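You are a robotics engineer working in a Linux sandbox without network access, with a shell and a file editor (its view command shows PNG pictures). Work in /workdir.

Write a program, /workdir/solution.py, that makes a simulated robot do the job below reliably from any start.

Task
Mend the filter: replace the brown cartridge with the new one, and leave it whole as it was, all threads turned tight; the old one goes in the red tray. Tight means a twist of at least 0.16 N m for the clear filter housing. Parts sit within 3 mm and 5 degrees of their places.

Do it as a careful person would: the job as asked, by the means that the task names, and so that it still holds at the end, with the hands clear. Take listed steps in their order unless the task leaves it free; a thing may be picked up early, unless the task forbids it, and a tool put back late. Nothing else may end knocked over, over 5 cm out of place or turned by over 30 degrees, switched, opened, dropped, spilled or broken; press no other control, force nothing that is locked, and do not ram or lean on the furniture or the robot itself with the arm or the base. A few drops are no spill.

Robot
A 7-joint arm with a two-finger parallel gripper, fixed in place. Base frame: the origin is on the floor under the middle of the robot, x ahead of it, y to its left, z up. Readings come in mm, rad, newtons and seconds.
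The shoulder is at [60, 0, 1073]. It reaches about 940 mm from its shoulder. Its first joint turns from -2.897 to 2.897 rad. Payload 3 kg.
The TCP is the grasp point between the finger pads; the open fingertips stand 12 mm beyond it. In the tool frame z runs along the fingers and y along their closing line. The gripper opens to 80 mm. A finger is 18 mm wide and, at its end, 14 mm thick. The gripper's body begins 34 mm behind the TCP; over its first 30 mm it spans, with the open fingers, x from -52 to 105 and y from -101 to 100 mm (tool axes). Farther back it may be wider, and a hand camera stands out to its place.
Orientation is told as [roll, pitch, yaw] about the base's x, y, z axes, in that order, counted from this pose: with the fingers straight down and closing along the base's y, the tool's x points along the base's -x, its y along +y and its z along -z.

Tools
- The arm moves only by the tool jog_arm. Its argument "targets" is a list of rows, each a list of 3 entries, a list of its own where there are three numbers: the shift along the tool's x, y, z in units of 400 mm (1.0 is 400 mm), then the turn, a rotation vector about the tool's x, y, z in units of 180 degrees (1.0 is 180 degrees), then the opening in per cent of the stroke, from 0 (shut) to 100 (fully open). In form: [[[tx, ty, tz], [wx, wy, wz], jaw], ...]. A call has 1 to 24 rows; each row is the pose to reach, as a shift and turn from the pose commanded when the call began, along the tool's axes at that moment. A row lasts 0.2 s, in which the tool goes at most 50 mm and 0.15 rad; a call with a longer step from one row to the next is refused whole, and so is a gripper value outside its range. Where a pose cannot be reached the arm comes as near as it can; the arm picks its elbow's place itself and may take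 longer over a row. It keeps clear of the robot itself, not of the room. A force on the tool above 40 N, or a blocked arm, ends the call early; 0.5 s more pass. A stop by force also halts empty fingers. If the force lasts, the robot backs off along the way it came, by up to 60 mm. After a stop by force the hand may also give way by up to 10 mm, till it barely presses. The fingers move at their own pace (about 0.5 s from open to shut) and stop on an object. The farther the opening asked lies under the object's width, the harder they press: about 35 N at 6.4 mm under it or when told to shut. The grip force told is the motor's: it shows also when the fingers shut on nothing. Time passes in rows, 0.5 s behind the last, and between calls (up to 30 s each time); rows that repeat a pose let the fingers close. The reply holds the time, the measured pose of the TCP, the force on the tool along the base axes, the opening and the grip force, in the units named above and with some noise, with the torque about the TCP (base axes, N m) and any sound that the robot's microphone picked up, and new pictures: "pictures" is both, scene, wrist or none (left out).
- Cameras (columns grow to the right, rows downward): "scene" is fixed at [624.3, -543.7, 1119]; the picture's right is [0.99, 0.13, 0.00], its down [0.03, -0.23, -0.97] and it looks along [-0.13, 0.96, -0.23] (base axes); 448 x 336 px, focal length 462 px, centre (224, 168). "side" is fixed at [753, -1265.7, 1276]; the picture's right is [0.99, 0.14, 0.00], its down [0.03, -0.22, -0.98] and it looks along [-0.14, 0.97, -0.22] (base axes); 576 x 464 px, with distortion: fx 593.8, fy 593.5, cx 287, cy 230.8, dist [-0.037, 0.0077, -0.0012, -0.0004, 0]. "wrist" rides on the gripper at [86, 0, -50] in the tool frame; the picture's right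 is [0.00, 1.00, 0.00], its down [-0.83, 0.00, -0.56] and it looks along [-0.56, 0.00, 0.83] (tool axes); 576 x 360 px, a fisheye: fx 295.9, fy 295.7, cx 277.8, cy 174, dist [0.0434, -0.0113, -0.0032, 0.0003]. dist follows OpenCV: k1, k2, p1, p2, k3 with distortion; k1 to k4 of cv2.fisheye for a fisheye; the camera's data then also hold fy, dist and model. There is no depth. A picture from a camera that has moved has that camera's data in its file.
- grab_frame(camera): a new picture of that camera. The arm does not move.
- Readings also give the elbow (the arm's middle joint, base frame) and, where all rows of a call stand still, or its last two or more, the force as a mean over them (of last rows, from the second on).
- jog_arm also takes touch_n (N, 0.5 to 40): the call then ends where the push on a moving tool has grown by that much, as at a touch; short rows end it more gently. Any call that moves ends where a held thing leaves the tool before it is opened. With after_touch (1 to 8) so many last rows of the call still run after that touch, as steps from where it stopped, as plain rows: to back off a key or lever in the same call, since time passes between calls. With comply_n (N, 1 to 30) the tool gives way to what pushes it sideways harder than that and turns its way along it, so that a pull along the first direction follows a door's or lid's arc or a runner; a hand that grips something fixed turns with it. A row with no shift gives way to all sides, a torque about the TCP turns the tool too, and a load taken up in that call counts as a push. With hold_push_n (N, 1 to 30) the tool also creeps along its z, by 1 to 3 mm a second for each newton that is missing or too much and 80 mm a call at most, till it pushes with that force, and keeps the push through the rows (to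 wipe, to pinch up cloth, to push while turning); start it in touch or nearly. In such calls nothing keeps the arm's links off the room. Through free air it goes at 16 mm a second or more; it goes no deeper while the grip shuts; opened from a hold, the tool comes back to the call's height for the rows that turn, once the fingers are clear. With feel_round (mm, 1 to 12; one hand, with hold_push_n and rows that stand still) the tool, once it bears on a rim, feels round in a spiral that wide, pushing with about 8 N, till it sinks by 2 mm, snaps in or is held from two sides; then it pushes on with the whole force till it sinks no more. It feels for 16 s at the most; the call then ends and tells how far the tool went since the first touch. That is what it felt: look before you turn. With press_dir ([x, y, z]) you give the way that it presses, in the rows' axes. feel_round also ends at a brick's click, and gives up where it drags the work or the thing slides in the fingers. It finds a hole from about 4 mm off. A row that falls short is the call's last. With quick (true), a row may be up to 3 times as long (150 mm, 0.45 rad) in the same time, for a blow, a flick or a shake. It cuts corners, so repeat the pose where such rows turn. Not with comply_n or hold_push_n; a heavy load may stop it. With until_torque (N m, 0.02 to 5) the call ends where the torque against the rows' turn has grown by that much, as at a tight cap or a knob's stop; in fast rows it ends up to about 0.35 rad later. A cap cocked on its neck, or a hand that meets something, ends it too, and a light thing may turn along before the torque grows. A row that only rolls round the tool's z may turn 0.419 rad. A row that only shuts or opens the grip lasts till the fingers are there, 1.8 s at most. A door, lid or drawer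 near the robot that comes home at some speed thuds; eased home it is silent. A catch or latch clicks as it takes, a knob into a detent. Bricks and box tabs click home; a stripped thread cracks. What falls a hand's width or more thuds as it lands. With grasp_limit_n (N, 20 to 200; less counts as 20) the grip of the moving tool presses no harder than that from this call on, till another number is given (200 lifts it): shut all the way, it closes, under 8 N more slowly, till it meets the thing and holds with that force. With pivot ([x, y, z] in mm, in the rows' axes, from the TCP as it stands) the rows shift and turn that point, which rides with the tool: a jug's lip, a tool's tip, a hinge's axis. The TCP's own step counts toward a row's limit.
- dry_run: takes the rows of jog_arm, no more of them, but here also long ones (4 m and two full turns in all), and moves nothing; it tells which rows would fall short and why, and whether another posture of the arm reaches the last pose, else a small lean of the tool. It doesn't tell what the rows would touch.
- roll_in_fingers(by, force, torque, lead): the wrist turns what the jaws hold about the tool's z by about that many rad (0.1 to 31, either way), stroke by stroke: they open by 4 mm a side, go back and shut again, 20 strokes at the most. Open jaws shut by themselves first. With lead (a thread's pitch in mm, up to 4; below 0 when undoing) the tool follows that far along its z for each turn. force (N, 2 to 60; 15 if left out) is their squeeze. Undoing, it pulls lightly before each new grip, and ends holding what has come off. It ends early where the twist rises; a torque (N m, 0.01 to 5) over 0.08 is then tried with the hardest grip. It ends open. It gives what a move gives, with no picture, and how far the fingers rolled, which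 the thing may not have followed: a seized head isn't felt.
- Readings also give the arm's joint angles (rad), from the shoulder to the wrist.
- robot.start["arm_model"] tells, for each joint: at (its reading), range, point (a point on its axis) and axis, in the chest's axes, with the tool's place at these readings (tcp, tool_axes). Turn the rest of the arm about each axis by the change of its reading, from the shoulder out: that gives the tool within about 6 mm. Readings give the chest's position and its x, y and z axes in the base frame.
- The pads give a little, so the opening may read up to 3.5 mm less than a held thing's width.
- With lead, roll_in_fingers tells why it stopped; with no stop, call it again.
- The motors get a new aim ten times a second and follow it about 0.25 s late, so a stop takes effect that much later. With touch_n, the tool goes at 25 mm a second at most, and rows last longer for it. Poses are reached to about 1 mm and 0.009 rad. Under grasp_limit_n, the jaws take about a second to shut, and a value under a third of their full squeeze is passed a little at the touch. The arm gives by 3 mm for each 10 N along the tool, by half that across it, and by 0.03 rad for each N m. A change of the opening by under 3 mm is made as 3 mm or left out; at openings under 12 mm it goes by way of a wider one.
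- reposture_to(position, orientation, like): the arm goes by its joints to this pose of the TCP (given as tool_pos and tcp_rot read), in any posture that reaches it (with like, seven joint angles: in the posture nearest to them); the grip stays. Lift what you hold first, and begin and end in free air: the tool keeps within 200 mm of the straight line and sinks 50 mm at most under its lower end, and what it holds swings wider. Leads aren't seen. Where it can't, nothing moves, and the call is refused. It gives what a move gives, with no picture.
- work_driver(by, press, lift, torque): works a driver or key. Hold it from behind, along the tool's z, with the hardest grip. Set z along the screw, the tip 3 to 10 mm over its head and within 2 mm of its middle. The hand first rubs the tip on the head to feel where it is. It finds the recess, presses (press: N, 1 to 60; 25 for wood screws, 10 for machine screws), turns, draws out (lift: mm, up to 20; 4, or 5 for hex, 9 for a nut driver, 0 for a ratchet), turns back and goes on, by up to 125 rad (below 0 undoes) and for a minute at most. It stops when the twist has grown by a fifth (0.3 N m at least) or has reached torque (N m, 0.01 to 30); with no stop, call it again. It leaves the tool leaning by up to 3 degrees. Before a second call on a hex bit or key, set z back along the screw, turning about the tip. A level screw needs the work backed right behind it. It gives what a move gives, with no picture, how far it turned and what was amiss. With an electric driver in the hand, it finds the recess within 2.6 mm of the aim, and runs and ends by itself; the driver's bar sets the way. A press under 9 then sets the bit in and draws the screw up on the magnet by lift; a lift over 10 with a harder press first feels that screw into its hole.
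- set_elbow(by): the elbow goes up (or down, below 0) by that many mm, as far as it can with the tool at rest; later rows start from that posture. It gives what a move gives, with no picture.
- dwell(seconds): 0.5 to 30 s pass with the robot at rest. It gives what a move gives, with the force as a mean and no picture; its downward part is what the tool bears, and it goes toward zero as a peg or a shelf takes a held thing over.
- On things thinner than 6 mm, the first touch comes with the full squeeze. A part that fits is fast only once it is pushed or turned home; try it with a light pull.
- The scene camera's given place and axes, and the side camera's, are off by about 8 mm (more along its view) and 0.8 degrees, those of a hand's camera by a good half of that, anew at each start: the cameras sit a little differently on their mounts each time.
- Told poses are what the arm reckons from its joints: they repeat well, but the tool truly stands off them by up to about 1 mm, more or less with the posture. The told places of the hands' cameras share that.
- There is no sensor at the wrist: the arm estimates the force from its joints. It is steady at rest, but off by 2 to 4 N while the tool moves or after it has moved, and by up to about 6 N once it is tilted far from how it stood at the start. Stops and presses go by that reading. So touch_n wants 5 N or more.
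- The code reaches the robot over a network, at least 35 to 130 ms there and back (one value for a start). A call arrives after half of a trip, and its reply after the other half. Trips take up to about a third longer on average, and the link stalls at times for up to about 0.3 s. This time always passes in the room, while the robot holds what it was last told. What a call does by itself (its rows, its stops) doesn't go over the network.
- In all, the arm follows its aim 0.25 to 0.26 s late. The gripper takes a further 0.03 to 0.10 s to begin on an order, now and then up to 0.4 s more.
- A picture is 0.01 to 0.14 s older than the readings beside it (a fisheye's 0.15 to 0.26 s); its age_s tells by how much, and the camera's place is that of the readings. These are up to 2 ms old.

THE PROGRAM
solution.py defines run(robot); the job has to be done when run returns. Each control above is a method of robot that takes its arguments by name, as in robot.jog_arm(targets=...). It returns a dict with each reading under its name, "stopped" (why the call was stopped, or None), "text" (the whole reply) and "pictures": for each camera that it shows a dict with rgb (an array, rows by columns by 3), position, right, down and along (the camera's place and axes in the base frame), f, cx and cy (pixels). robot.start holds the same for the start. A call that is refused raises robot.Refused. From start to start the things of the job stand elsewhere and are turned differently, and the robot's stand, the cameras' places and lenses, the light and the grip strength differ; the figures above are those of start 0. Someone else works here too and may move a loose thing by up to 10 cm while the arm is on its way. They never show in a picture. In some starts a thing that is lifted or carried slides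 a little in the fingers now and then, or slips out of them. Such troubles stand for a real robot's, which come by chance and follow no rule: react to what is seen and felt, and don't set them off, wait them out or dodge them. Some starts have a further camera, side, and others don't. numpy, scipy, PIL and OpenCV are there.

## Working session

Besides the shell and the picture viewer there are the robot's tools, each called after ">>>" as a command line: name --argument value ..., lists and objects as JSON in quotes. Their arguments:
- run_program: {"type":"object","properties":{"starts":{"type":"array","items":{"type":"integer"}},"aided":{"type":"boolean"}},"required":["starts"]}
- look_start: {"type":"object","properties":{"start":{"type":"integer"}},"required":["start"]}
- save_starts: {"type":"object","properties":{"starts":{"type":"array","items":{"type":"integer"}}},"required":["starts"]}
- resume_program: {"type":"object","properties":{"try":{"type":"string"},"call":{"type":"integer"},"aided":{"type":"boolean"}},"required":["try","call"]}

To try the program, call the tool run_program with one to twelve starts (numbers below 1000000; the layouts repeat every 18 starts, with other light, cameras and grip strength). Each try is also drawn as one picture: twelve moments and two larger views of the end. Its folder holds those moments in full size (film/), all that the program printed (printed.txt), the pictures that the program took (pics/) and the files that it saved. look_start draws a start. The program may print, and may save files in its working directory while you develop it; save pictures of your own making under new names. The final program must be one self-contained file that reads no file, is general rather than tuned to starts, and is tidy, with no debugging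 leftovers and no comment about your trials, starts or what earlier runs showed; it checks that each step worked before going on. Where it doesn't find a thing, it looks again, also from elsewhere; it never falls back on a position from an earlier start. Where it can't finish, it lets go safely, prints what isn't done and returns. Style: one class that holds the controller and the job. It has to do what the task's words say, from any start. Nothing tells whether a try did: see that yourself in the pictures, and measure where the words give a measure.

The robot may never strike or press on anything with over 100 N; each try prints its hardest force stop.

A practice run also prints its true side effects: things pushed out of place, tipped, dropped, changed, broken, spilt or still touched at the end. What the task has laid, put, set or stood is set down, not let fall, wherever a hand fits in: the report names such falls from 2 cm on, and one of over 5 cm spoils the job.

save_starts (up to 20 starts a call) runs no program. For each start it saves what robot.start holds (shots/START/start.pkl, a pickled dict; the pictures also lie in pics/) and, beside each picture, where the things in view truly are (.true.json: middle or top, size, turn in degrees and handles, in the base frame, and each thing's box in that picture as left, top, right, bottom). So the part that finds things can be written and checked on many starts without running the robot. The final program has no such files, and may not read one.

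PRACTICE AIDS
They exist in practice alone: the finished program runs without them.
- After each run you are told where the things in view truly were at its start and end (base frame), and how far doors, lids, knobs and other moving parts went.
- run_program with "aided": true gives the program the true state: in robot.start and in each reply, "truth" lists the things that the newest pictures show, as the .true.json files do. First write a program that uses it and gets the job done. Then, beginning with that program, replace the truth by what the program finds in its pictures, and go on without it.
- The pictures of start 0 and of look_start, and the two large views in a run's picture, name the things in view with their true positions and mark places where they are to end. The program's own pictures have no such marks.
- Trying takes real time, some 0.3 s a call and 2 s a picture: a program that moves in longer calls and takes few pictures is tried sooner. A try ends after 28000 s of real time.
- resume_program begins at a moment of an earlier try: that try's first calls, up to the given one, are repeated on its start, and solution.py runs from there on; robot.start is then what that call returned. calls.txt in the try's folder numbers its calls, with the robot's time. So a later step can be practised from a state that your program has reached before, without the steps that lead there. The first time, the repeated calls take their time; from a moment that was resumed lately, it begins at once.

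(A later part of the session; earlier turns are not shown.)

```bash
cd /workdir && sed -n 1,400p src/e_robot.py
```

```text
# ---------------------------------------------------------------- the robot and its job

class Setback(Exception):
    """A step did not work out. The job goes on from whatever a new look shows."""


class FilterMender:
    def __init__(self, robot):
        self.robot, self.reading = robot, robot.start
        self.aim = self.measured()  # the best guess at the commanded position and rotation
        self.opening = 80.0
        self.cast, self.mount = (0.0, 0.0), np.zeros(6)
        self.things, self.edges, self.spout = {}, None, None
        self.held = None  # in the tool's axes
        self.ends_unknown = set()
        self.engaged = THREAD  # how far the housing is screwed on
        self.calibrated = self.unsure = self.tight = False
        self.setbacks = 0  # since the last part was handled as meant
        self.chance = np.random.default_rng(0)

    # ------------------------------------------------------------ moving

    def measured(self):
        rotation = Rotation.from_euler("xyz", self.reading["tcp_rot"]).as_matrix() @ np.diag([-1.0, 1.0, -1.0])
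        return np.array(self.reading["tool_pos"], float), rotation

    def pose(self):
        position, rotation = self.aim
        rough = bearing(position) - self.reading["joint angles"][6]
        heading = rough + wrapped(heading_of(rotation[:, 1]) - np.pi / 2 - rough)
        return np.array([*position, heading, np.arctan2(rotation[:, 2] @ flat(heading), -rotation[2, 2])])

    def down(self):
        """The way down, in the tool's axes."""
        return (-self.aim[1][2]).tolist()

    def jog(self, shifts, turns, **options):
        """Runs rows given in mm and rad along the tool's axes. Returns whether the robot stopped them."""
        rows = [[(shift / 400).tolist(), (turn / np.pi).tolist(), self.opening / 0.8] for shift, turn in zip(shifts, turns)]
        self.reading = self.robot.jog_arm(targets=rows, **options)
        stopped = self.reading["stopped"]
        (position, rotation), (aimed_position, aimed_rotation) = self.measured(), self.aim
        lag = aimed_position + aimed_rotation @ shifts[-1] - position
        twist = (Rotation.from_matrix(rotation.T @ aimed_rotation) * Rotation.from_rotvec(turns[-1])).as_rotvec()
        self.aim = position, rotation
        if self.held and not self.grips(self.held.name):
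            name, self.held = self.held.name, None
            self.things.pop(name)
            raise Setback(f"the {name} slipped out of the fingers")
        if stopped and (not options or "left the tool" in stopped):
            raise Setback(stopped)
        if stopped or "hold_push_n" in options:
            return True
        if np.linalg.norm(lag) > 12 or np.linalg.norm(twist) > 0.1:
            raise Setback("the arm fell short of a pose")
        self.aim = (position + 0.6 * np.clip(lag, -1, 1),
                    rotation @ Rotation.from_rotvec(0.6 * np.clip(twist, -0.008, 0.008)).as_matrix())
        return False

    def stay(self, rows, **options):
        self.jog(np.zeros((rows, 3)), np.zeros((rows, 3)), **options)

    def set_opening(self, opening):
        self.opening = opening
        self.stay(3)

    def grips(self, name):
        return -7 < self.reading["grip_width"] - 2 * SHAPES[name][0].radius < 2

    def move(self, *goals, step=None, **options):
        """Goes straight from goal to goal, gently with a load. Returns whether a touch ended it."""
        poses, start = [], self.pose()
        for goal in goals:
            if abs(goal - start).max() > 1e-6:
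                poses += [*path(start, goal, step or (12.0 if self.held else 36.0)), goal]
            start = goal
        for first in range(0, len(poses), 22):
            rows, (position, rotation) = within_reach(np.array(poses[first:first + 22])), self.aim
            turns = Rotation.from_matrix(rotation.T @ rotation_of(rows)).as_rotvec()
            if self.jog((rows[:, :3] - position) @ rotation, turns, **options):
                return True
        return False

    def rise_to(self, height):
        """Eases the fingers open, takes the hand straight up, and bends the elbow again if it has come to be straight."""
        self.set_opening(min(self.reading["grip_width"] + 24, 80.0))
        self.move(self.pose() + max(height - self.pose()[2], 0) * RISE)
        self.opening = 80.0
        if self.reading["joint angles"][3] < 0.6:
            heading = float(bearing(self.pose()))
            self.reading = self.robot.reposture_to(position=(SHOULDER + 480 * flat(heading) + 50 * UP).tolist(),
                                                   orientation=[0, 0, heading], like=[heading, 0, 0, 2.1, 0, 1.1, 0])
            self.aim = self.measured()

    def travel(self, goal):
        """Goes up, across and down to a pose; with a load, no higher than the things on the way call for."""
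        start = self.pose()
        way = np.vstack([start, path(start, goal, 12)])
        way[:, 2] = min(start[2], goal[2]) if self.held else max(min(start[2], goal[2]), self.level() + 195)
        for _ in range(40):
            low = self.clearance(within_reach(way), self.opening, self.held) < (CLEARANCE if self.held else 15)
            if not low.any():
                break
            way[low, 2] += 8
        way[[0, -1], 2] = np.maximum(way[[0, -1], 2], [start[2], goal[2]])
        heights = np.minimum(np.maximum.accumulate(way[:, 2]), np.maximum.accumulate(way[::-1, 2])[::-1])
        corners = [(0, heights[0])]
        for i in np.flatnonzero(np.diff(heights)):
            at = i + (heights[i + 1] < heights[i])
            corners += [(at, heights[i]), (at, heights[i + 1])]
        corners.append((-1, heights[-1]))
        self.move(*[way[i] + (height - way[i, 2]) * RISE for i, height in corners], goal)

    def turn(self, angle, step, pull=0.0, **options):
        """Rolls the hand along the housing's thread, tightening above 0, and `pull` mm higher than the thread leads
        it. Returns how far it got."""
        before = self.pose()[3]
        angles = np.append(np.linspace(0, angle, int(abs(angle) / step) + 2)[1:], angle)[:, None]
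        self.jog((LEAD * angles - pull) * UP, angles * UP, **options)
        turned = before - self.pose()[3]
        self.engaged += turned
        self.centre_foot()
        return turned

    def centre_foot(self):
        """Shut jaws centre the hand on the cap: corrects the foot's place along their line."""
        position, rotation = self.measured()
        line, foot = rotation[:, 1] * (1, 1, 0), self.things["foot"]
        foot.base += line * (line @ (position - foot.base))

    # ------------------------------------------------------------ the room

    def level(self):
        return self.things["mat"].base[2]

    def ground(self, points):
        """The height of what a thing would rest on."""
        heights = self.level() - MAT_THICKNESS * (beyond(self.things["mat"], points) > 0)
        if "tray" in self.things:
            tray = self.things["tray"]
            heights = np.where(beyond(tray, points) < 0, tray.base[2] - TRAY_DEPTH, heights)
        if "foot" in self.things:
            foot = self.things["foot"].base
            on_foot = np.linalg.norm((points - foot)[..., :2], axis=-1) < FOOT_TOP.radius
            heights = np.where(on_foot, foot[2] + FOOT_TOP.high, heights)
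        return heights

    def margin(self, points):
        """How far points lie inside the table's edge."""
        return -(points[..., :2] @ self.edges[:, :2].T + self.edges[:, 2]).max(-1)

    def spots(self, centre, radius, step):
        points = grid(centre, radius, step).reshape(-1, 3)
        points[:, 2] = self.ground(points)
        return points[self.margin(points) > 35]

    def others(self, *names):
        """The things that stand about, besides those named and the one held."""
        skipped = (*names, "mat", self.held and self.held.name)
        return [item for item in self.things.values() if item.name not in skipped]

    def obstacles(self, *names):
        points = [surface_of(item) for item in self.others(*names)]
        if "foot" in self.things and self.spout is not None:
            points += [self.things["foot"].base + self.spout + height * UP for height in (3, -15, -33)]
        return np.concatenate(points) if points else np.array([SHOULDER])

    def clearance(self, poses, opening, held=None, but=()):
        """For each pose, how far the hand and what it holds stay from the ground and from all things `but` those."""
        rotations, obstacles = rotation_of(poses), self.obstacles(*but)
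        gaps = [hand_gaps(poses, opening, obstacles)]
        if held:
            local = (obstacles - poses[:, None, :3]) @ rotations
            middles, slants = poses[:, 2] + rotations[:, 2] @ middle_of(held), abs(rotations[:, 2] @ held.axis)
            sag = half_length(held.shape) * slants + held.shape[0].radius * np.sqrt(np.maximum(1 - slants ** 2, 0))
            gaps += [distance_to(held, local).min(1), middles - sag - self.level()]
        for low, high in hand_boxes(opening):
            corners = np.array([[x, y, high[2]] for x in (low[0], high[0]) for y in (-high[1], high[1])])
            corners = poses[:, None, :3] + corners @ rotations.transpose(0, 2, 1)
            gaps.append(2 * (corners[..., 2] - self.ground(corners)).min(1))
        return np.min(gaps, 0)

    def cost(self, poses, name, absent=None, opening=None):
        """How ill poses serve to take or leave the thing named, were `absent` not there; infinite where they won't do.
        After setbacks, chance has a say, so that the same try isn't made over and over."""
        costs = np.maximum(strain(poses), strain(poses + 80 * RISE))
        possible = np.isfinite(costs)
        if possible.any():
            opening = OPENING[name] if opening is None else opening
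            costs[possible] += crowding(self.clearance(poses[possible], opening, but=(name, absent)))
        return costs + max(self.setbacks - 1, 0) * self.chance.random(len(poses))

    def takeable(self, item, absent=None):
        return self.cost(grips_on(item), item.name, absent).min() < np.inf

    def seat(self, name):
        """A part as it sits on the foot."""
        undone = (THREAD - np.clip(self.engaged, 0, THREAD)) * LEAD if name == HOUSING else 0.0
        return thing(name, self.things["foot"].base + (SEAT[name] + undone) * UP)

    def seated(self, name):
        if name not in self.things or "foot" not in self.things:
            return False
        item = self.things[name]
        return item.axis[2] > 0.99 and np.linalg.norm(item.base - self.seat(name).base) < 6

    def binned(self):
        if OLD not in self.things or "tray" not in self.things:
            return False
        old, tray = self.things[OLD], self.things["tray"]
        ends = np.array([old.base, 2 * middle_of(old) - old.base])
        return beyond(tray, ends).max() < 0 and ends[:, 2].min() < tray.base[2] + 5

    def loose_parts(self, name):
        """The parts, besides the one named, that stand about and have yet to be taken."""
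        return [part for part in self.others(name)
                if part.name in SEAT and not (self.seated(part.name) or part.name == OLD and self.binned())]

    # ------------------------------------------------------------ looking

    def view(self, picture):
        view = view_of(picture, self.cast, self.mount)
        mask_hand(view, *self.measured(), self.reading["grip_width"])
        return view

    def look(self):
        self.stay(1)
        return self.view(self.robot.grab_frame(camera="wrist")["pictures"]["wrist"])

    def viewpoint(self, target, distance, heading, lean):
        """The pose that comes nearest to seeing a point from `distance`, leaning from straight down towards `heading`."""
        twists = HEADINGS[0] + 0.1, HEADINGS[1] - 0.1
        twist = np.clip(wrapped(heading - bearing(target) - np.mean(twists)) + np.mean(twists), *twists)
        pose = poses_of(target, bearing(target) + twist, lean - 0.42)
        pose[:3] -= distance * (np.sin(lean) * flat(pose[3]) - np.cos(lean) * UP) + rotation_of(pose) @ CAMERA
        for _ in range(30):
            pose = within_reach(pose, STRETCH - 20)
            if self.clearance(pose[None], self.opening)[0] > 30:
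                break
            pose[2] += 15
        pose[3] = bearing(pose) + np.clip(pose[3] - bearing(pose), *twists)
        return pose

    def look_from(self, pose):
        self.travel(pose)
        return self.look()

    def survey(self, shift=0.0, distance=480.0):
        """Three views of the table from high up, aimed `shift` along the mat from its middle."""
        mat = self.things["mat"]
        ahead = np.cross(UP, mat.axis)
        ahead *= np.sign(ahead @ (mat.base - SHOULDER))
        targets = {side: mat.base + (shift + 75 * side) * np.cross(UP, ahead) - 30 * ahead for side in (-1, 0, 1)}
        return [self.look_from(self.viewpoint(target, distance, heading_of(ahead) - side / 2, 0.35))
                for side, target in targets.items()]

    def blockers(self, name):
        """What may hide the thing named."""
        items = self.others(name) + ([in_room(self.held, *self.measured())] if self.held else [])
        return [item for item in items if not isinstance(item.shape, Plate)]

    def note(self, item, views, least):
        """Notes the exact pose of a thing if its likeness is high enough. Returns whether it is."""
        if item.score > least:
            (self.things[item.name],), _ = fit([item], [freedom_of(item, 2.0, 0.02)], views, self.blockers(item.name))
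        return item.score > least

    def confirm(self, name, views, least=SEEN_AGAIN):
        """Whether the views show a thing where it is expected."""
        item = self.things[name]
        return self.note(track(item, freedom_of(item, 2.5), views, self.blockers(name)), views, least)

    def locate(self, name, views):
        """Searches the whole table for a thing. Returns whether it is there."""
        blockers, step = self.blockers(name), 10 if name in SEAT else SHAPES[name].width / 13
        found = [search(name, self.spots(self.things["mat"].base, 620, step), views, blockers)]
        if name in SEAT and not (name == NEW and self.seated(OLD) or name == OLD and self.seated(NEW)):
            found.append(track(self.seat(name), freedom_of(self.seat(name), 1.0), views, blockers))
        seen = self.note(max(found, key=lambda item: item.score), views, SEEN)
        if seen and name in (NEW, HOUSING) and not self.seated(name):
            self.ends_unknown.add(name)
        return seen

    def tell_ends(self, name):
        """Looks at one end of a thing, to learn which way round it is."""
        item, options = self.things[name], []
        for sign in (np.sign(item.axis[2]),) if stands(item) else (-1, 1):
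            face = middle_of(item) + sign * half_length(item.shape) * item.axis
            heading = bearing(face) if stands(item) else heading_of(-sign * item.axis)
            for swing in (0.0, -0.5, 0.5):
                pose = self.viewpoint(face, 230, heading + swing, 0.6 if stands(item) else 0.9)
                eye = pose[:3] + rotation_of(pose) @ CAMERA
                hides = any(hidden(face[None], eye, other.shape, other.base, other.axis)[0] for other in self.blockers(name))
                options.append((strain(pose) + 5 * hides - 4 * sign * unit(eye - face) @ item.axis, sign, pose))
        _, sign, pose = min(options, key=lambda option: option[0])
        view = self.look_from(pose)
        if not self.confirm(name, [view]):
            raise Setback(f"the {name} is not where it was")
        item = self.things[name]
        reach = half_length(item.shape) * item.axis
        if shows_opening(item, middle_of(item) + sign * reach, view) == (sign > 0):
            self.things[name] = thing(name, middle_of(item) + reach, -item.axis)
        self.ends_unknown.discard(name)

    def measure_held(self, view):
        """Measures the held thing anew if the view clearly shows that it has slid or swung in the fingers."""
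        position, rotation = self.measured()
        item, (x, y, _) = in_room(self.held, position, rotation), rotation.T
        lever = middle_of(item) - position
        swings = [np.append(np.cross(pivot, lever), np.cross(pivot, item.axis)) for pivot in (y, x)]
        freedom = np.array([[*(-3 * UP), 0, 0, 0], 0.035 * swings[0], 0.012 * swings[1],
                            [*(1.5 * x), 0, 0, 0], [*(0.4 * y), 0, 0, 0]])
        strict, guesses = SimpleNamespace(**{**vars(view), "contrasts": (0.04, 0.6)}), []
        for amounts in product((0, 2.5, 5), (-6, -3, 0, 3, 6)):
            guesses.append(climb(thing(item.name, *moved(item, freedom[:2], amounts)), freedom, [strict], (5, 4, 3, 2.5)))
            guesses[-1].score -= 0.004 * np.abs(amounts).sum()
        best = max(guesses, key=lambda guess: guess.score)
        if best.score > max(0.58, climb(item, 0.25 * freedom, [strict], (3, 2.5)).score + 0.15):
            (best,), _ = fit([best], [freedom], [view])
            self.held = in_tool(best, position, rotation)

    def follow_foot(self, views):
        """Finds the foot again, and takes the parts that sit on it along."""
        if self.confirm("foot", views, SEEN):
            return
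        riders, old = [name for name in SEAT if self.seated(name)], self.things.pop("foot")
        top = search("foot's top", self.spots(old.base, 200, 10), views)
        self.things["foot"] = thing("foot", top.base) if top.score > SEEN_AGAIN else old
        self.things.update({name: self.seat(name) for name in riders})
        self.confirm("foot", views)
        self.spout = spout_of(views, self.things["foot"])

    def find_missing(self):
        """Searches from other sides for the things whose places are still not known."""
        for shift in (220.0, -220.0):
            missing = [name for name in ("tray", HOUSING, NEW, OLD) if name not in self.things]
            views = self.survey(shift, 420.0) if missing else []
            for name in missing:
                self.locate(name, views)

    def review(self):
        """Looks over the whole table and finds every thing anew."""
        self.rise_to(self.level() + 215)
        views = self.survey(30.0 * (self.setbacks % 3))
        self.follow_foot(views)
        for name in ("tray", HOUSING, NEW, OLD):
            covered = name in (NEW, OLD) and self.seated(name) and self.seated(HOUSING)
            if name in self.things and not covered and not self.confirm(name, views, SEEN):
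                del self.things[name]
            if name not in self.things:
                self.locate(name, views)
        self.find_missing()
        self.unsure = False

    def first_views(self):
        """The pictures of the start or, if they have led nowhere, a look around."""
        if not self.setbacks:
            return [self.view(picture) if name == "wrist" else view_of(picture)
                    for name, picture in self.robot.start["pictures"].items()]
        views = []
        self.rise_to(SHOULDER[2] + 80)
        for heading in np.linspace(-1.2, 1.2, 5) + self.chance.uniform(-0.3, 0.3):
            self.move(poses_of(SHOULDER + 430 * flat(heading) + 80 * UP, heading, 0.3))
            views.append(self.look())
        return views

    def get_bearings(self):
        """Finds the mat and the things, and measures the table's height and the wrist camera's mount."""
        self.things = {"mat": locate_mat(self.first_views(), SHOULDER, 1100, np.arange(500, 1000, 25))}
        if not self.things["mat"].score:
            raise Setback("the mat is not to be seen")
        views = self.survey()
        mat = locate_mat(views, self.things["mat"].base, 600, self.level() + np.arange(-140, 141, 14))
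        self.cast = cast_of(views[1], mat)
        for view in views:
            view.colours = colour_maps(view.tones, self.cast)
        mat = climb(mat, freedom_of(mat, 12, 10), views, (16, 12, 8, 6, 5))
        (mat,), _ = fit([mat], [freedom_of(mat, 12, 20)], views, reaches=(14, 10, 7, 5))
        self.things["mat"] = mat
        self.edges = table_edges(views, mat)
        self.locate("leaflet", views)
        closed = search("closed filter", self.spots(mat.base, 400, 10), views)
        if closed.score < SEEN:
            raise Setback("the filter is not to be seen")

        self.note_filter(closed)
        above = poses_of(closed.base + 225 * UP, bearing(closed.base), 0.0)
        views += [self.look_from(above + (0, 0, 0, twist, 0)) for twist in (-1.4, 2.8, 0.7)]
        closed = climb(closed, freedom_of(closed, 4, 5), views[3:], (10, 8, 6))
        (closed,), self.mount = fit([closed], [freedom_of(closed, 8, 10)], views, mount=self.mount,
                                    reaches=(14, 12, 10, 8, 6, 4))
        mat.base[2] = closed.base[2] = self.feel_top(closed) - closed.shape[-1].high
        mat = climb(mat, freedom_of(mat, 12, 0.01), views, (16, 12, 8, 6, 4))
        (closed, mat), self.mount = fit([closed, mat], [freedom_of(closed, 4, 0.01), freedom_of(mat, 8, 0.01)], views,
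                                        mount=self.mount, reaches=(10, 8, 6, 4, 3, 2))
        self.things = {"mat": mat}
        self.note_filter(closed)
        self.spout = spout_of(views, self.things["foot"])
```

```bash
cd /workdir && sed -n 400,770p src/e_robot.py
```

```text
        self.spout = spout_of(views, self.things["foot"])
        for name in ("leaflet", "tray", NEW):
            self.locate(name, views[:3])
        self.calibrated, self.unsure, self.setbacks = True, False, 0
        self.find_missing()

    def note_filter(self, closed):
        self.things["foot"] = thing("foot", closed.base)
        self.things.update({name: self.seat(name) for name in (OLD, HOUSING)})

    def feel_top(self, item):
        """The height of a thing's top, by a light touch with the fingertips."""
        above = poses_of(item.base + (item.shape[-1].high + FINGER[0][0] + 25) * UP, self.pose()[3], 0.0)
        self.move(above)
        self.set_opening(20.0)
        if not self.move(above - 50 * RISE, step=2.5, touch_n=6):
            raise Setback("the housing's top is not where it was seen")
        height = self.measured()[0][2] - FINGER[0][0]
        self.move(above)
        self.set_opening(80.0)
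        return height

    # ------------------------------------------------------------ taking and leaving

    def free_places(self, name, axes, count=40):
        """The best places for a thing to rest with its axis along one of `axes`: near by, on even ground, well clear
        of the other things, of the hand's way to them and of the table's edge. Each carries its drawback as `score`."""
        item, obstacles, places = self.things[name], self.obstacles(name), []
        half, radius = half_length(item.shape), item.shape[0].radius
        for spot in self.spots(self.things["mat"].base, 390, 20):
            for axis in axes:
                upright = abs(axis[2]) > 0.5
                place = thing(name, spot + (half if upright else radius) * UP - half * axis, axis)
                even = spot[2] <= self.level() and abs(beyond(self.things["mat"], spot)) > (radius if upright else half) + 12
                room, margin = distance_to(place, obstacles).min(), self.margin(spot)
                if even and room > 25 and margin > 70:
                    place.score = (np.linalg.norm((spot - item.base)[:2]) / 150 + 3 * ramp(room, 90, 25) ** 2
                                   + 4 * ramp(margin, 230, 70) ** 2 + (spot[2] < self.level()) / 2 + 3 * ramp(np.linalg.norm(spot - SHOULDER), 800, 900))
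                    places.append(place)
        places = best_of(places, count + 120)
        for part in self.loose_parts(name):
            grips = grips_on(part)
            costs = self.cost(grips, part.name, name)
            grips, costs = grips[np.isfinite(costs)], costs[np.isfinite(costs)]
            for place in places if len(grips) else ():
                place.score += 1.5 * min(costs + crowding(hand_gaps(grips, OPENING[part.name], surface_of(place))))
        return best_of(places, count)

    def best_placing(self, held, goals, heading):
        """Cost, pose and goal of the best way to leave a held thing at one of the goals."""
        best = np.inf, None, None
        for goal in goals:
            if goal.score < best[0]:
                poses = placings(held, goal, headings_for(goal))
                costs = goal.score + self.cost(poses, held.name) + 0.1 * abs(poses[:, 3] - heading)
                if costs.min() < best[0]:
                    best = costs.min(), poses[costs.argmin()], goal
        return best

    def best_grip(self, name, goals):
        """The best pose to take a thing in, so that it can be left at one of the goals; None if there is none."""
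        item = self.things[name]
        grips = grips_on(item)
        levers = np.linalg.norm((grips[:, :3] - middle_of(item))[:, :2], axis=1)
        costs, best, tried = self.cost(grips, name) + levers / 80, (np.inf, None), set()
        for row in np.argsort(costs):
            held = in_tool(item, grips[row, :3], rotation_of(grips[row]))
            way = (*held.axis.round(1), levers[row] > 25)
            if costs[row] < best[0] and way not in tried:
                tried.add(way)
                total = costs[row] + self.best_placing(held, goals, grips[row, 3])[0]
                best = (total, grips[row]) if total < best[0] else best
        return best[1]

    def approach(self, name, planned):
        """Brings the open fingers around a thing, looking on the way that it is still there. The planned grip follows
        what the looks show."""
        self.opening, before = OPENING[name], self.things[name]
        height = (planned[:3] - before.base) @ before.axis
        self.travel(planned + 55 * RISE)
        for _ in range(2 if stands(before) else 1):
            if not self.confirm(name, [self.look()]) or np.linalg.norm(self.things[name].base - before.base) > 12:
                raise Setback(f"the {name} is not where it was")
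            now = self.things[name]
            grip = planned + (*(now.base - before.base + height * (now.axis - before.axis)), 0, 0)
            if self.pose()[2] > grip[2] + 10:
                self.move(grip + 40 * RISE)
            if self.move(grip, step=5, touch_n=9) and self.pose()[2] > grip[2] + 5:
                raise Setback(f"the hand met something on its way to the {name}")

    def close_on(self, name):
        self.set_opening(0.0)
        if not self.grips(name):
            raise Setback(f"the fingers missed the {name}")
        self.held = in_tool(self.things[name], *self.measured())

    def let_go(self):
        self.things[self.held.name] = in_room(self.held, *self.measured())
        opening, self.held = OPENING[self.held.name], None
        self.set_opening(opening)

    def lower(self, goal):
        """Lowers the held thing till it bears on something. Returns how far above its goal it then is."""
        pose = self.pose()
        pose[2] -= in_room(self.held, *self.measured()).base[2] - goal.base[2]
        touched = self.pose()[2] > pose[2] + 10 and self.move(pose + 8 * RISE, step=4, touch_n=7)
        if not (touched or self.move(pose - 24 * RISE, step=1.5, touch_n=6)):
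            raise Setback(f"nothing bears the {goal.name} where it should rest")
        return self.measured()[0][2] - pose[2]

    def set_down(self, goal, on_foot):
        """Sets the held thing down and lets go. Where it bears too early on the foot, it feels round for its way."""
        before, height = np.inf, self.lower(goal)
        while on_foot and SNAG[goal.name] < height < before - 1:
            self.stay(2, hold_push_n=8, feel_round=5, press_dir=self.down())
            before, height = height, self.lower(goal)
        if height > 12:
            raise Setback(f"the {goal.name} does not go down into its place")
        self.let_go()
        self.things[goal.name] = thing(goal.name, goal.base, goal.axis)

    def carry(self, goals, support=None):
        """Brings the held thing to the best of the goals, sets it down there and checks how it stands. `support`
        names the thing that the goals lie on, if that is loose."""
        name = self.held.name
        _, pose, goal = self.best_placing(self.held, goals, self.pose()[3])
        if pose is None:
            raise Setback(f"there is no way to set the {name} down")
        hover = (CLEARANCE + 2 + PASSES_OVER.get((name, support), 0.0)) * RISE
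        view = self.look_from(pose + hover)
        self.measure_held(view)
        if support:
            before = self.things[support].base
            if not self.confirm(support, [view]):
                raise Setback(f"the {support} is not where it was")
            goal = thing(name, goal.base + self.things[support].base - before, goal.axis)
        self.move(placings(self.held, goal, pose[3]) + hover)
        self.set_down(goal, support == "foot")
        self.move(self.pose() + 55 * RISE, step=25)
        if not self.confirm(name, [self.look()]):
            raise Setback(f"the {name} did not stay as it was set down")

    def bring(self, name, goals, support=None):
        """Takes a thing to one of the goals. Returns False if no single grip can do that."""
        grip = self.best_grip(name, goals)
        if grip is None:
            return False
        self.approach(name, grip)
        self.close_on(name)
        self.carry(goals, support)
        self.setbacks = 0
        return True

    def stand_up(self, name):
        """Stands a thing on its open end; where one grip can't, lays it down first so that the next can."""
        if self.bring(name, self.free_places(name, [UP])):
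            return
        places = self.free_places(name, flat(bearing(self.things[name].base) + np.pi + np.array([-0.8, 0, 0.8])), 150)
        for place in places:
            headings = headings_for(place)
            place.score += self.cost(grip_on(place, headings, -0.7 * flat(headings) @ place.axis), name).min()
        if not (self.bring(name, best_of(places, 25)) or self.shove(name) or self.make_room(name)):
            raise Setback(f"the {name} lies where the hand can't take it")

    def way_out(self, item, absent=None):
        """The first step of the shortest way by which a lying thing can be rolled and dragged to where the hand can take
        it, were `absent` not there; None if there is no way. It may roll up onto the mat, but never down from it."""
        across, obstacles = unit(np.cross(UP, item.axis)), self.obstacles(item.name, absent)
        steps = 0.9 * item.shape[0].radius * np.array([across, np.cross(across, UP)])
        cells = {(0, 0): (item, None)}
        queue = [(0, 0)]
        for cell in queue:
            here, first = cells[cell]
            if first is not None and self.takeable(here, absent):
                return first
            for rolls, drags in self.chance.permutation([(1, 0), (-1, 0), (0, 1), (0, -1)]):
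                step, onward = (rolls, drags) @ steps, (cell[0] + rolls, cell[1] + drags)
                there, front = thing(item.name, here.base + step, item.axis), drags * half_length(item.shape) * item.axis
                rise = self.ground(middle_of(there) + front) - self.ground(middle_of(here) + front)
                if onward in cells or np.hypot(*onward) > 11 or rise * (1 if drags else -1) > 0:
                    continue
                if distance_to(there, obstacles).min() > 1 and self.margin(middle_of(there)) > 50:
                    cells[onward] = there, step if first is None else first
                    queue.append(onward)
        return None

    def shove(self, name):
        """Takes a lying thing one step on its way out, by a stroke of the shut fingertips over its top. Returns False if
        that can't be done."""
        item = self.things[name]
        step = None if stands(item) else self.way_out(item)
        if step is None:
            return False
        presses, stroke = strokes_on(item, step)
        costs = self.cost(presses, name, opening=0.0) + self.cost(presses + stroke, name, opening=0.0)
        if costs.min() == np.inf:
            return False
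        self.opening = 0.0
        self.travel(presses[costs.argmin()] + 10 * RISE)
        if self.move(self.pose() - 28 * RISE, step=1.5, touch_n=6):
            self.move(self.pose() + stroke, step=2, hold_push_n=7, press_dir=self.down())
        self.move(self.pose() + 50 * RISE)
        self.things[name] = thing(name, item.base + step, item.axis)
        if not self.confirm(name, [self.look()]) or (self.things[name].base - item.base) @ unit(step) < 4:
            raise Setback(f"the {name} did not follow the fingertips")
        return True

    def make_room(self, name):
        """Moves a loose part out of the hand's way to the one named. Returns False if there is none to move."""
        near = [part for part in self.loose_parts(name) if distance_to(part, middle_of(self.things[name])) < 200]
        return any(self.bring(part.name, self.free_places(part.name, [part.axis])) for part in near)

    def free_hand(self):
        """Sets the held thing down: at a free place nearby, or else right where it is. It is then looked for anew."""
        name = self.held.name
        self.things[name] = in_room(self.held, *self.measured())
        if not (name == HOUSING and self.seated(name)):
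            with suppress(Setback, self.robot.Refused):
                self.carry(self.free_places(name, [UP, -UP, *flat(self.pose()[3] + np.array([0, np.pi]))], 100))
        if self.held:
            pose = self.pose()
            self.move(pose - (pose[2] - self.level()) * RISE, step=3, touch_n=6)
            self.let_go()
        self.things.pop(name, None)

    # ------------------------------------------------------------ the thread

    def grip_cap(self, twist):
        """Grips the cap of the housing on the foot, with the wrist at `twist`."""
        self.things[HOUSING] = self.seat(HOUSING)
        grip = grip_on(self.things[HOUSING], bearing(self.things["foot"].base) + twist, 0.0)
        if np.linalg.norm(grip[:3] - self.pose()[:3]) > 6:
            self.approach(HOUSING, grip)
        else:
            angles = np.linspace(0, self.pose()[3] - grip[3], 12)[1:, None]
            self.jog(0 * angles * UP, angles * UP)
        self.move(grip)
        self.close_on(HOUSING)
        self.centre_foot()

    def comes_off(self):
        """Pulls lightly on the gripped housing. Returns whether it comes free of the thread."""
        free = self.pose() + 15 * RISE
        for _ in range(3):
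            height = self.pose()[2]
            if not self.move(free, step=1.5, touch_n=7):
                self.engaged = 0.0
                return True
            if self.pose()[2] < height + 2:
                break
        return False

    def take_housing_off(self):
        """Unscrews the housing and stands it aside. It is turned back only while the thread holds it, and with a light
        pull once it is slack, because at the thread's very start it would take the foot along."""
        places = self.free_places(HOUSING, [UP])
        self.grip_cap(-1.0)
        for strokes in range(10):
            if self.comes_off():
                self.carry(places)
                self.setbacks = 0
                return
            if strokes:
                self.let_go()
                self.grip_cap(-1.0)
            self.turn(-STROKE, 0.3, pull=1.5 * (self.engaged < THREAD - 1))
        self.let_go()
        raise Setback("the housing does not come off")

    def tighten(self, twists):
        """One stroke: a free run as far as the thread is known to be slack, then small steps that add their twists to
        the list. Returns whether the housing is tight."""
        free_run = min(STROKE, THREAD - 0.8 - self.engaged)
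        turned = self.turn(free_run, 0.2, until_torque=0.4) if free_run > 0.1 else 0.0
        for _ in range(int((STROKE - turned) / 0.03) if turned < STROKE - 0.1 else 0):
            self.turn(0.03, 0.04)
            twists.append(self.reading["ft_torque"][2])
            if twists[-1] > HARD_STOP or np.mean(twists[-8:]) > SEAL_TWIST:
                return True
        return False

    def screw_housing_on(self):
        """Turns the housing tight. Checks that the thread takes, and that the housing ends all the way down."""
        twists, firm = [0.0] * 8, False
        while not firm and self.engaged < THREAD + STROKE:
            self.grip_cap(3.0)
            firm = self.tighten(twists)
            if self.engaged < 1.5 * STROKE and self.comes_off():
                self.set_down(self.seat(HOUSING), True)
                raise Setback("the thread did not take")
            self.let_go()
        self.move(self.pose() + 45 * RISE, step=25)
        closed = thing("closed filter", self.things["foot"].base)
        self.tight = firm and self.feel_top(closed) < closed.base[2] + closed.shape[-1].high + 2
        if not self.tight:
            self.take_housing_off()
            raise Setback("the housing did not go down tight")
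        self.unsure = True

    # ------------------------------------------------------------ the job

    def bin_old(self):
        tray, (half, radius) = self.things["tray"], (half_length(SHAPES[OLD]), SHAPES[OLD][0].radius)
        floor = tray.base - TRAY_DEPTH * UP
        goals = [thing(OLD, floor), thing(OLD, floor + 2 * half * UP, -UP)]
        goals += [thing(OLD, floor + radius * UP - half * axis, axis, 0.5)
                  for axis in flat(heading_of(tray.axis) + np.pi / 4 + np.arange(4) * np.pi / 2)]
        if not self.bring(OLD, goals, "tray"):
            self.stand_up(OLD)

    def fit_part(self, name):
        if self.things[name].axis[2] < 0.97 or not self.bring(name, [self.seat(name)], "foot"):
            self.stand_up(name)

    def next_step(self):
        """Does what comes next. Returns False when nothing more can be done."""
        found = set(self.things)
        if self.held:
            self.free_hand()
        elif not self.calibrated:
            self.get_bearings()
        elif self.unsure:
            self.review()
        elif self.ends_unknown & found:
            self.tell_ends(min(self.ends_unknown & found))
        elif self.seated(OLD) and NEW in found and self.things[NEW].axis[2] < 0.97 and self.takeable(self.things[NEW]):
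            self.stand_up(NEW)
        elif self.seated(HOUSING) and not self.seated(NEW):
            if not {NEW, "tray"} <= found:
                return False
            self.take_housing_off()
        elif {OLD, "tray"} <= found and not self.binned():
            self.bin_old()
        elif NEW in found and not self.seated(NEW) and not self.seated(OLD):
            self.fit_part(NEW)
        elif HOUSING in found and self.seated(NEW) and not self.seated(HOUSING):
            self.fit_part(HOUSING)
        elif self.seated(HOUSING) and not self.tight:
            self.screw_housing_on()
        else:
            return False
        return True

    def withdraw(self):
        """Lets go safely and takes the hand clear of the things."""
        try:
            if self.held:
                self.free_hand()
            self.rise_to(SHOULDER[2])
        except (Setback, self.robot.Refused) as setback:
            print(f"The hand could not be taken clear: {setback}.")

    def mend(self):
        for _ in range(80):
            try:
                if self.setbacks > 8 or not self.next_step():
                    break
            except (Setback, self.robot.Refused) as setback:
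                print(f"Setback: {setback}.")
                self.setbacks, self.unsure = self.setbacks + 1, True
        self.withdraw()
        results = {"put the brown cartridge in the tray": self.binned(), "fit the new cartridge": self.seated(NEW),
                   "screw the housing on tight": self.tight and self.seated(HOUSING)}
        undone = [part for part, done in results.items() if not done]
        print(f"Not done: {'; '.join(undone)}." if undone else "The filter is mended.")


def run(robot):
    FilterMender(robot).mend()
```

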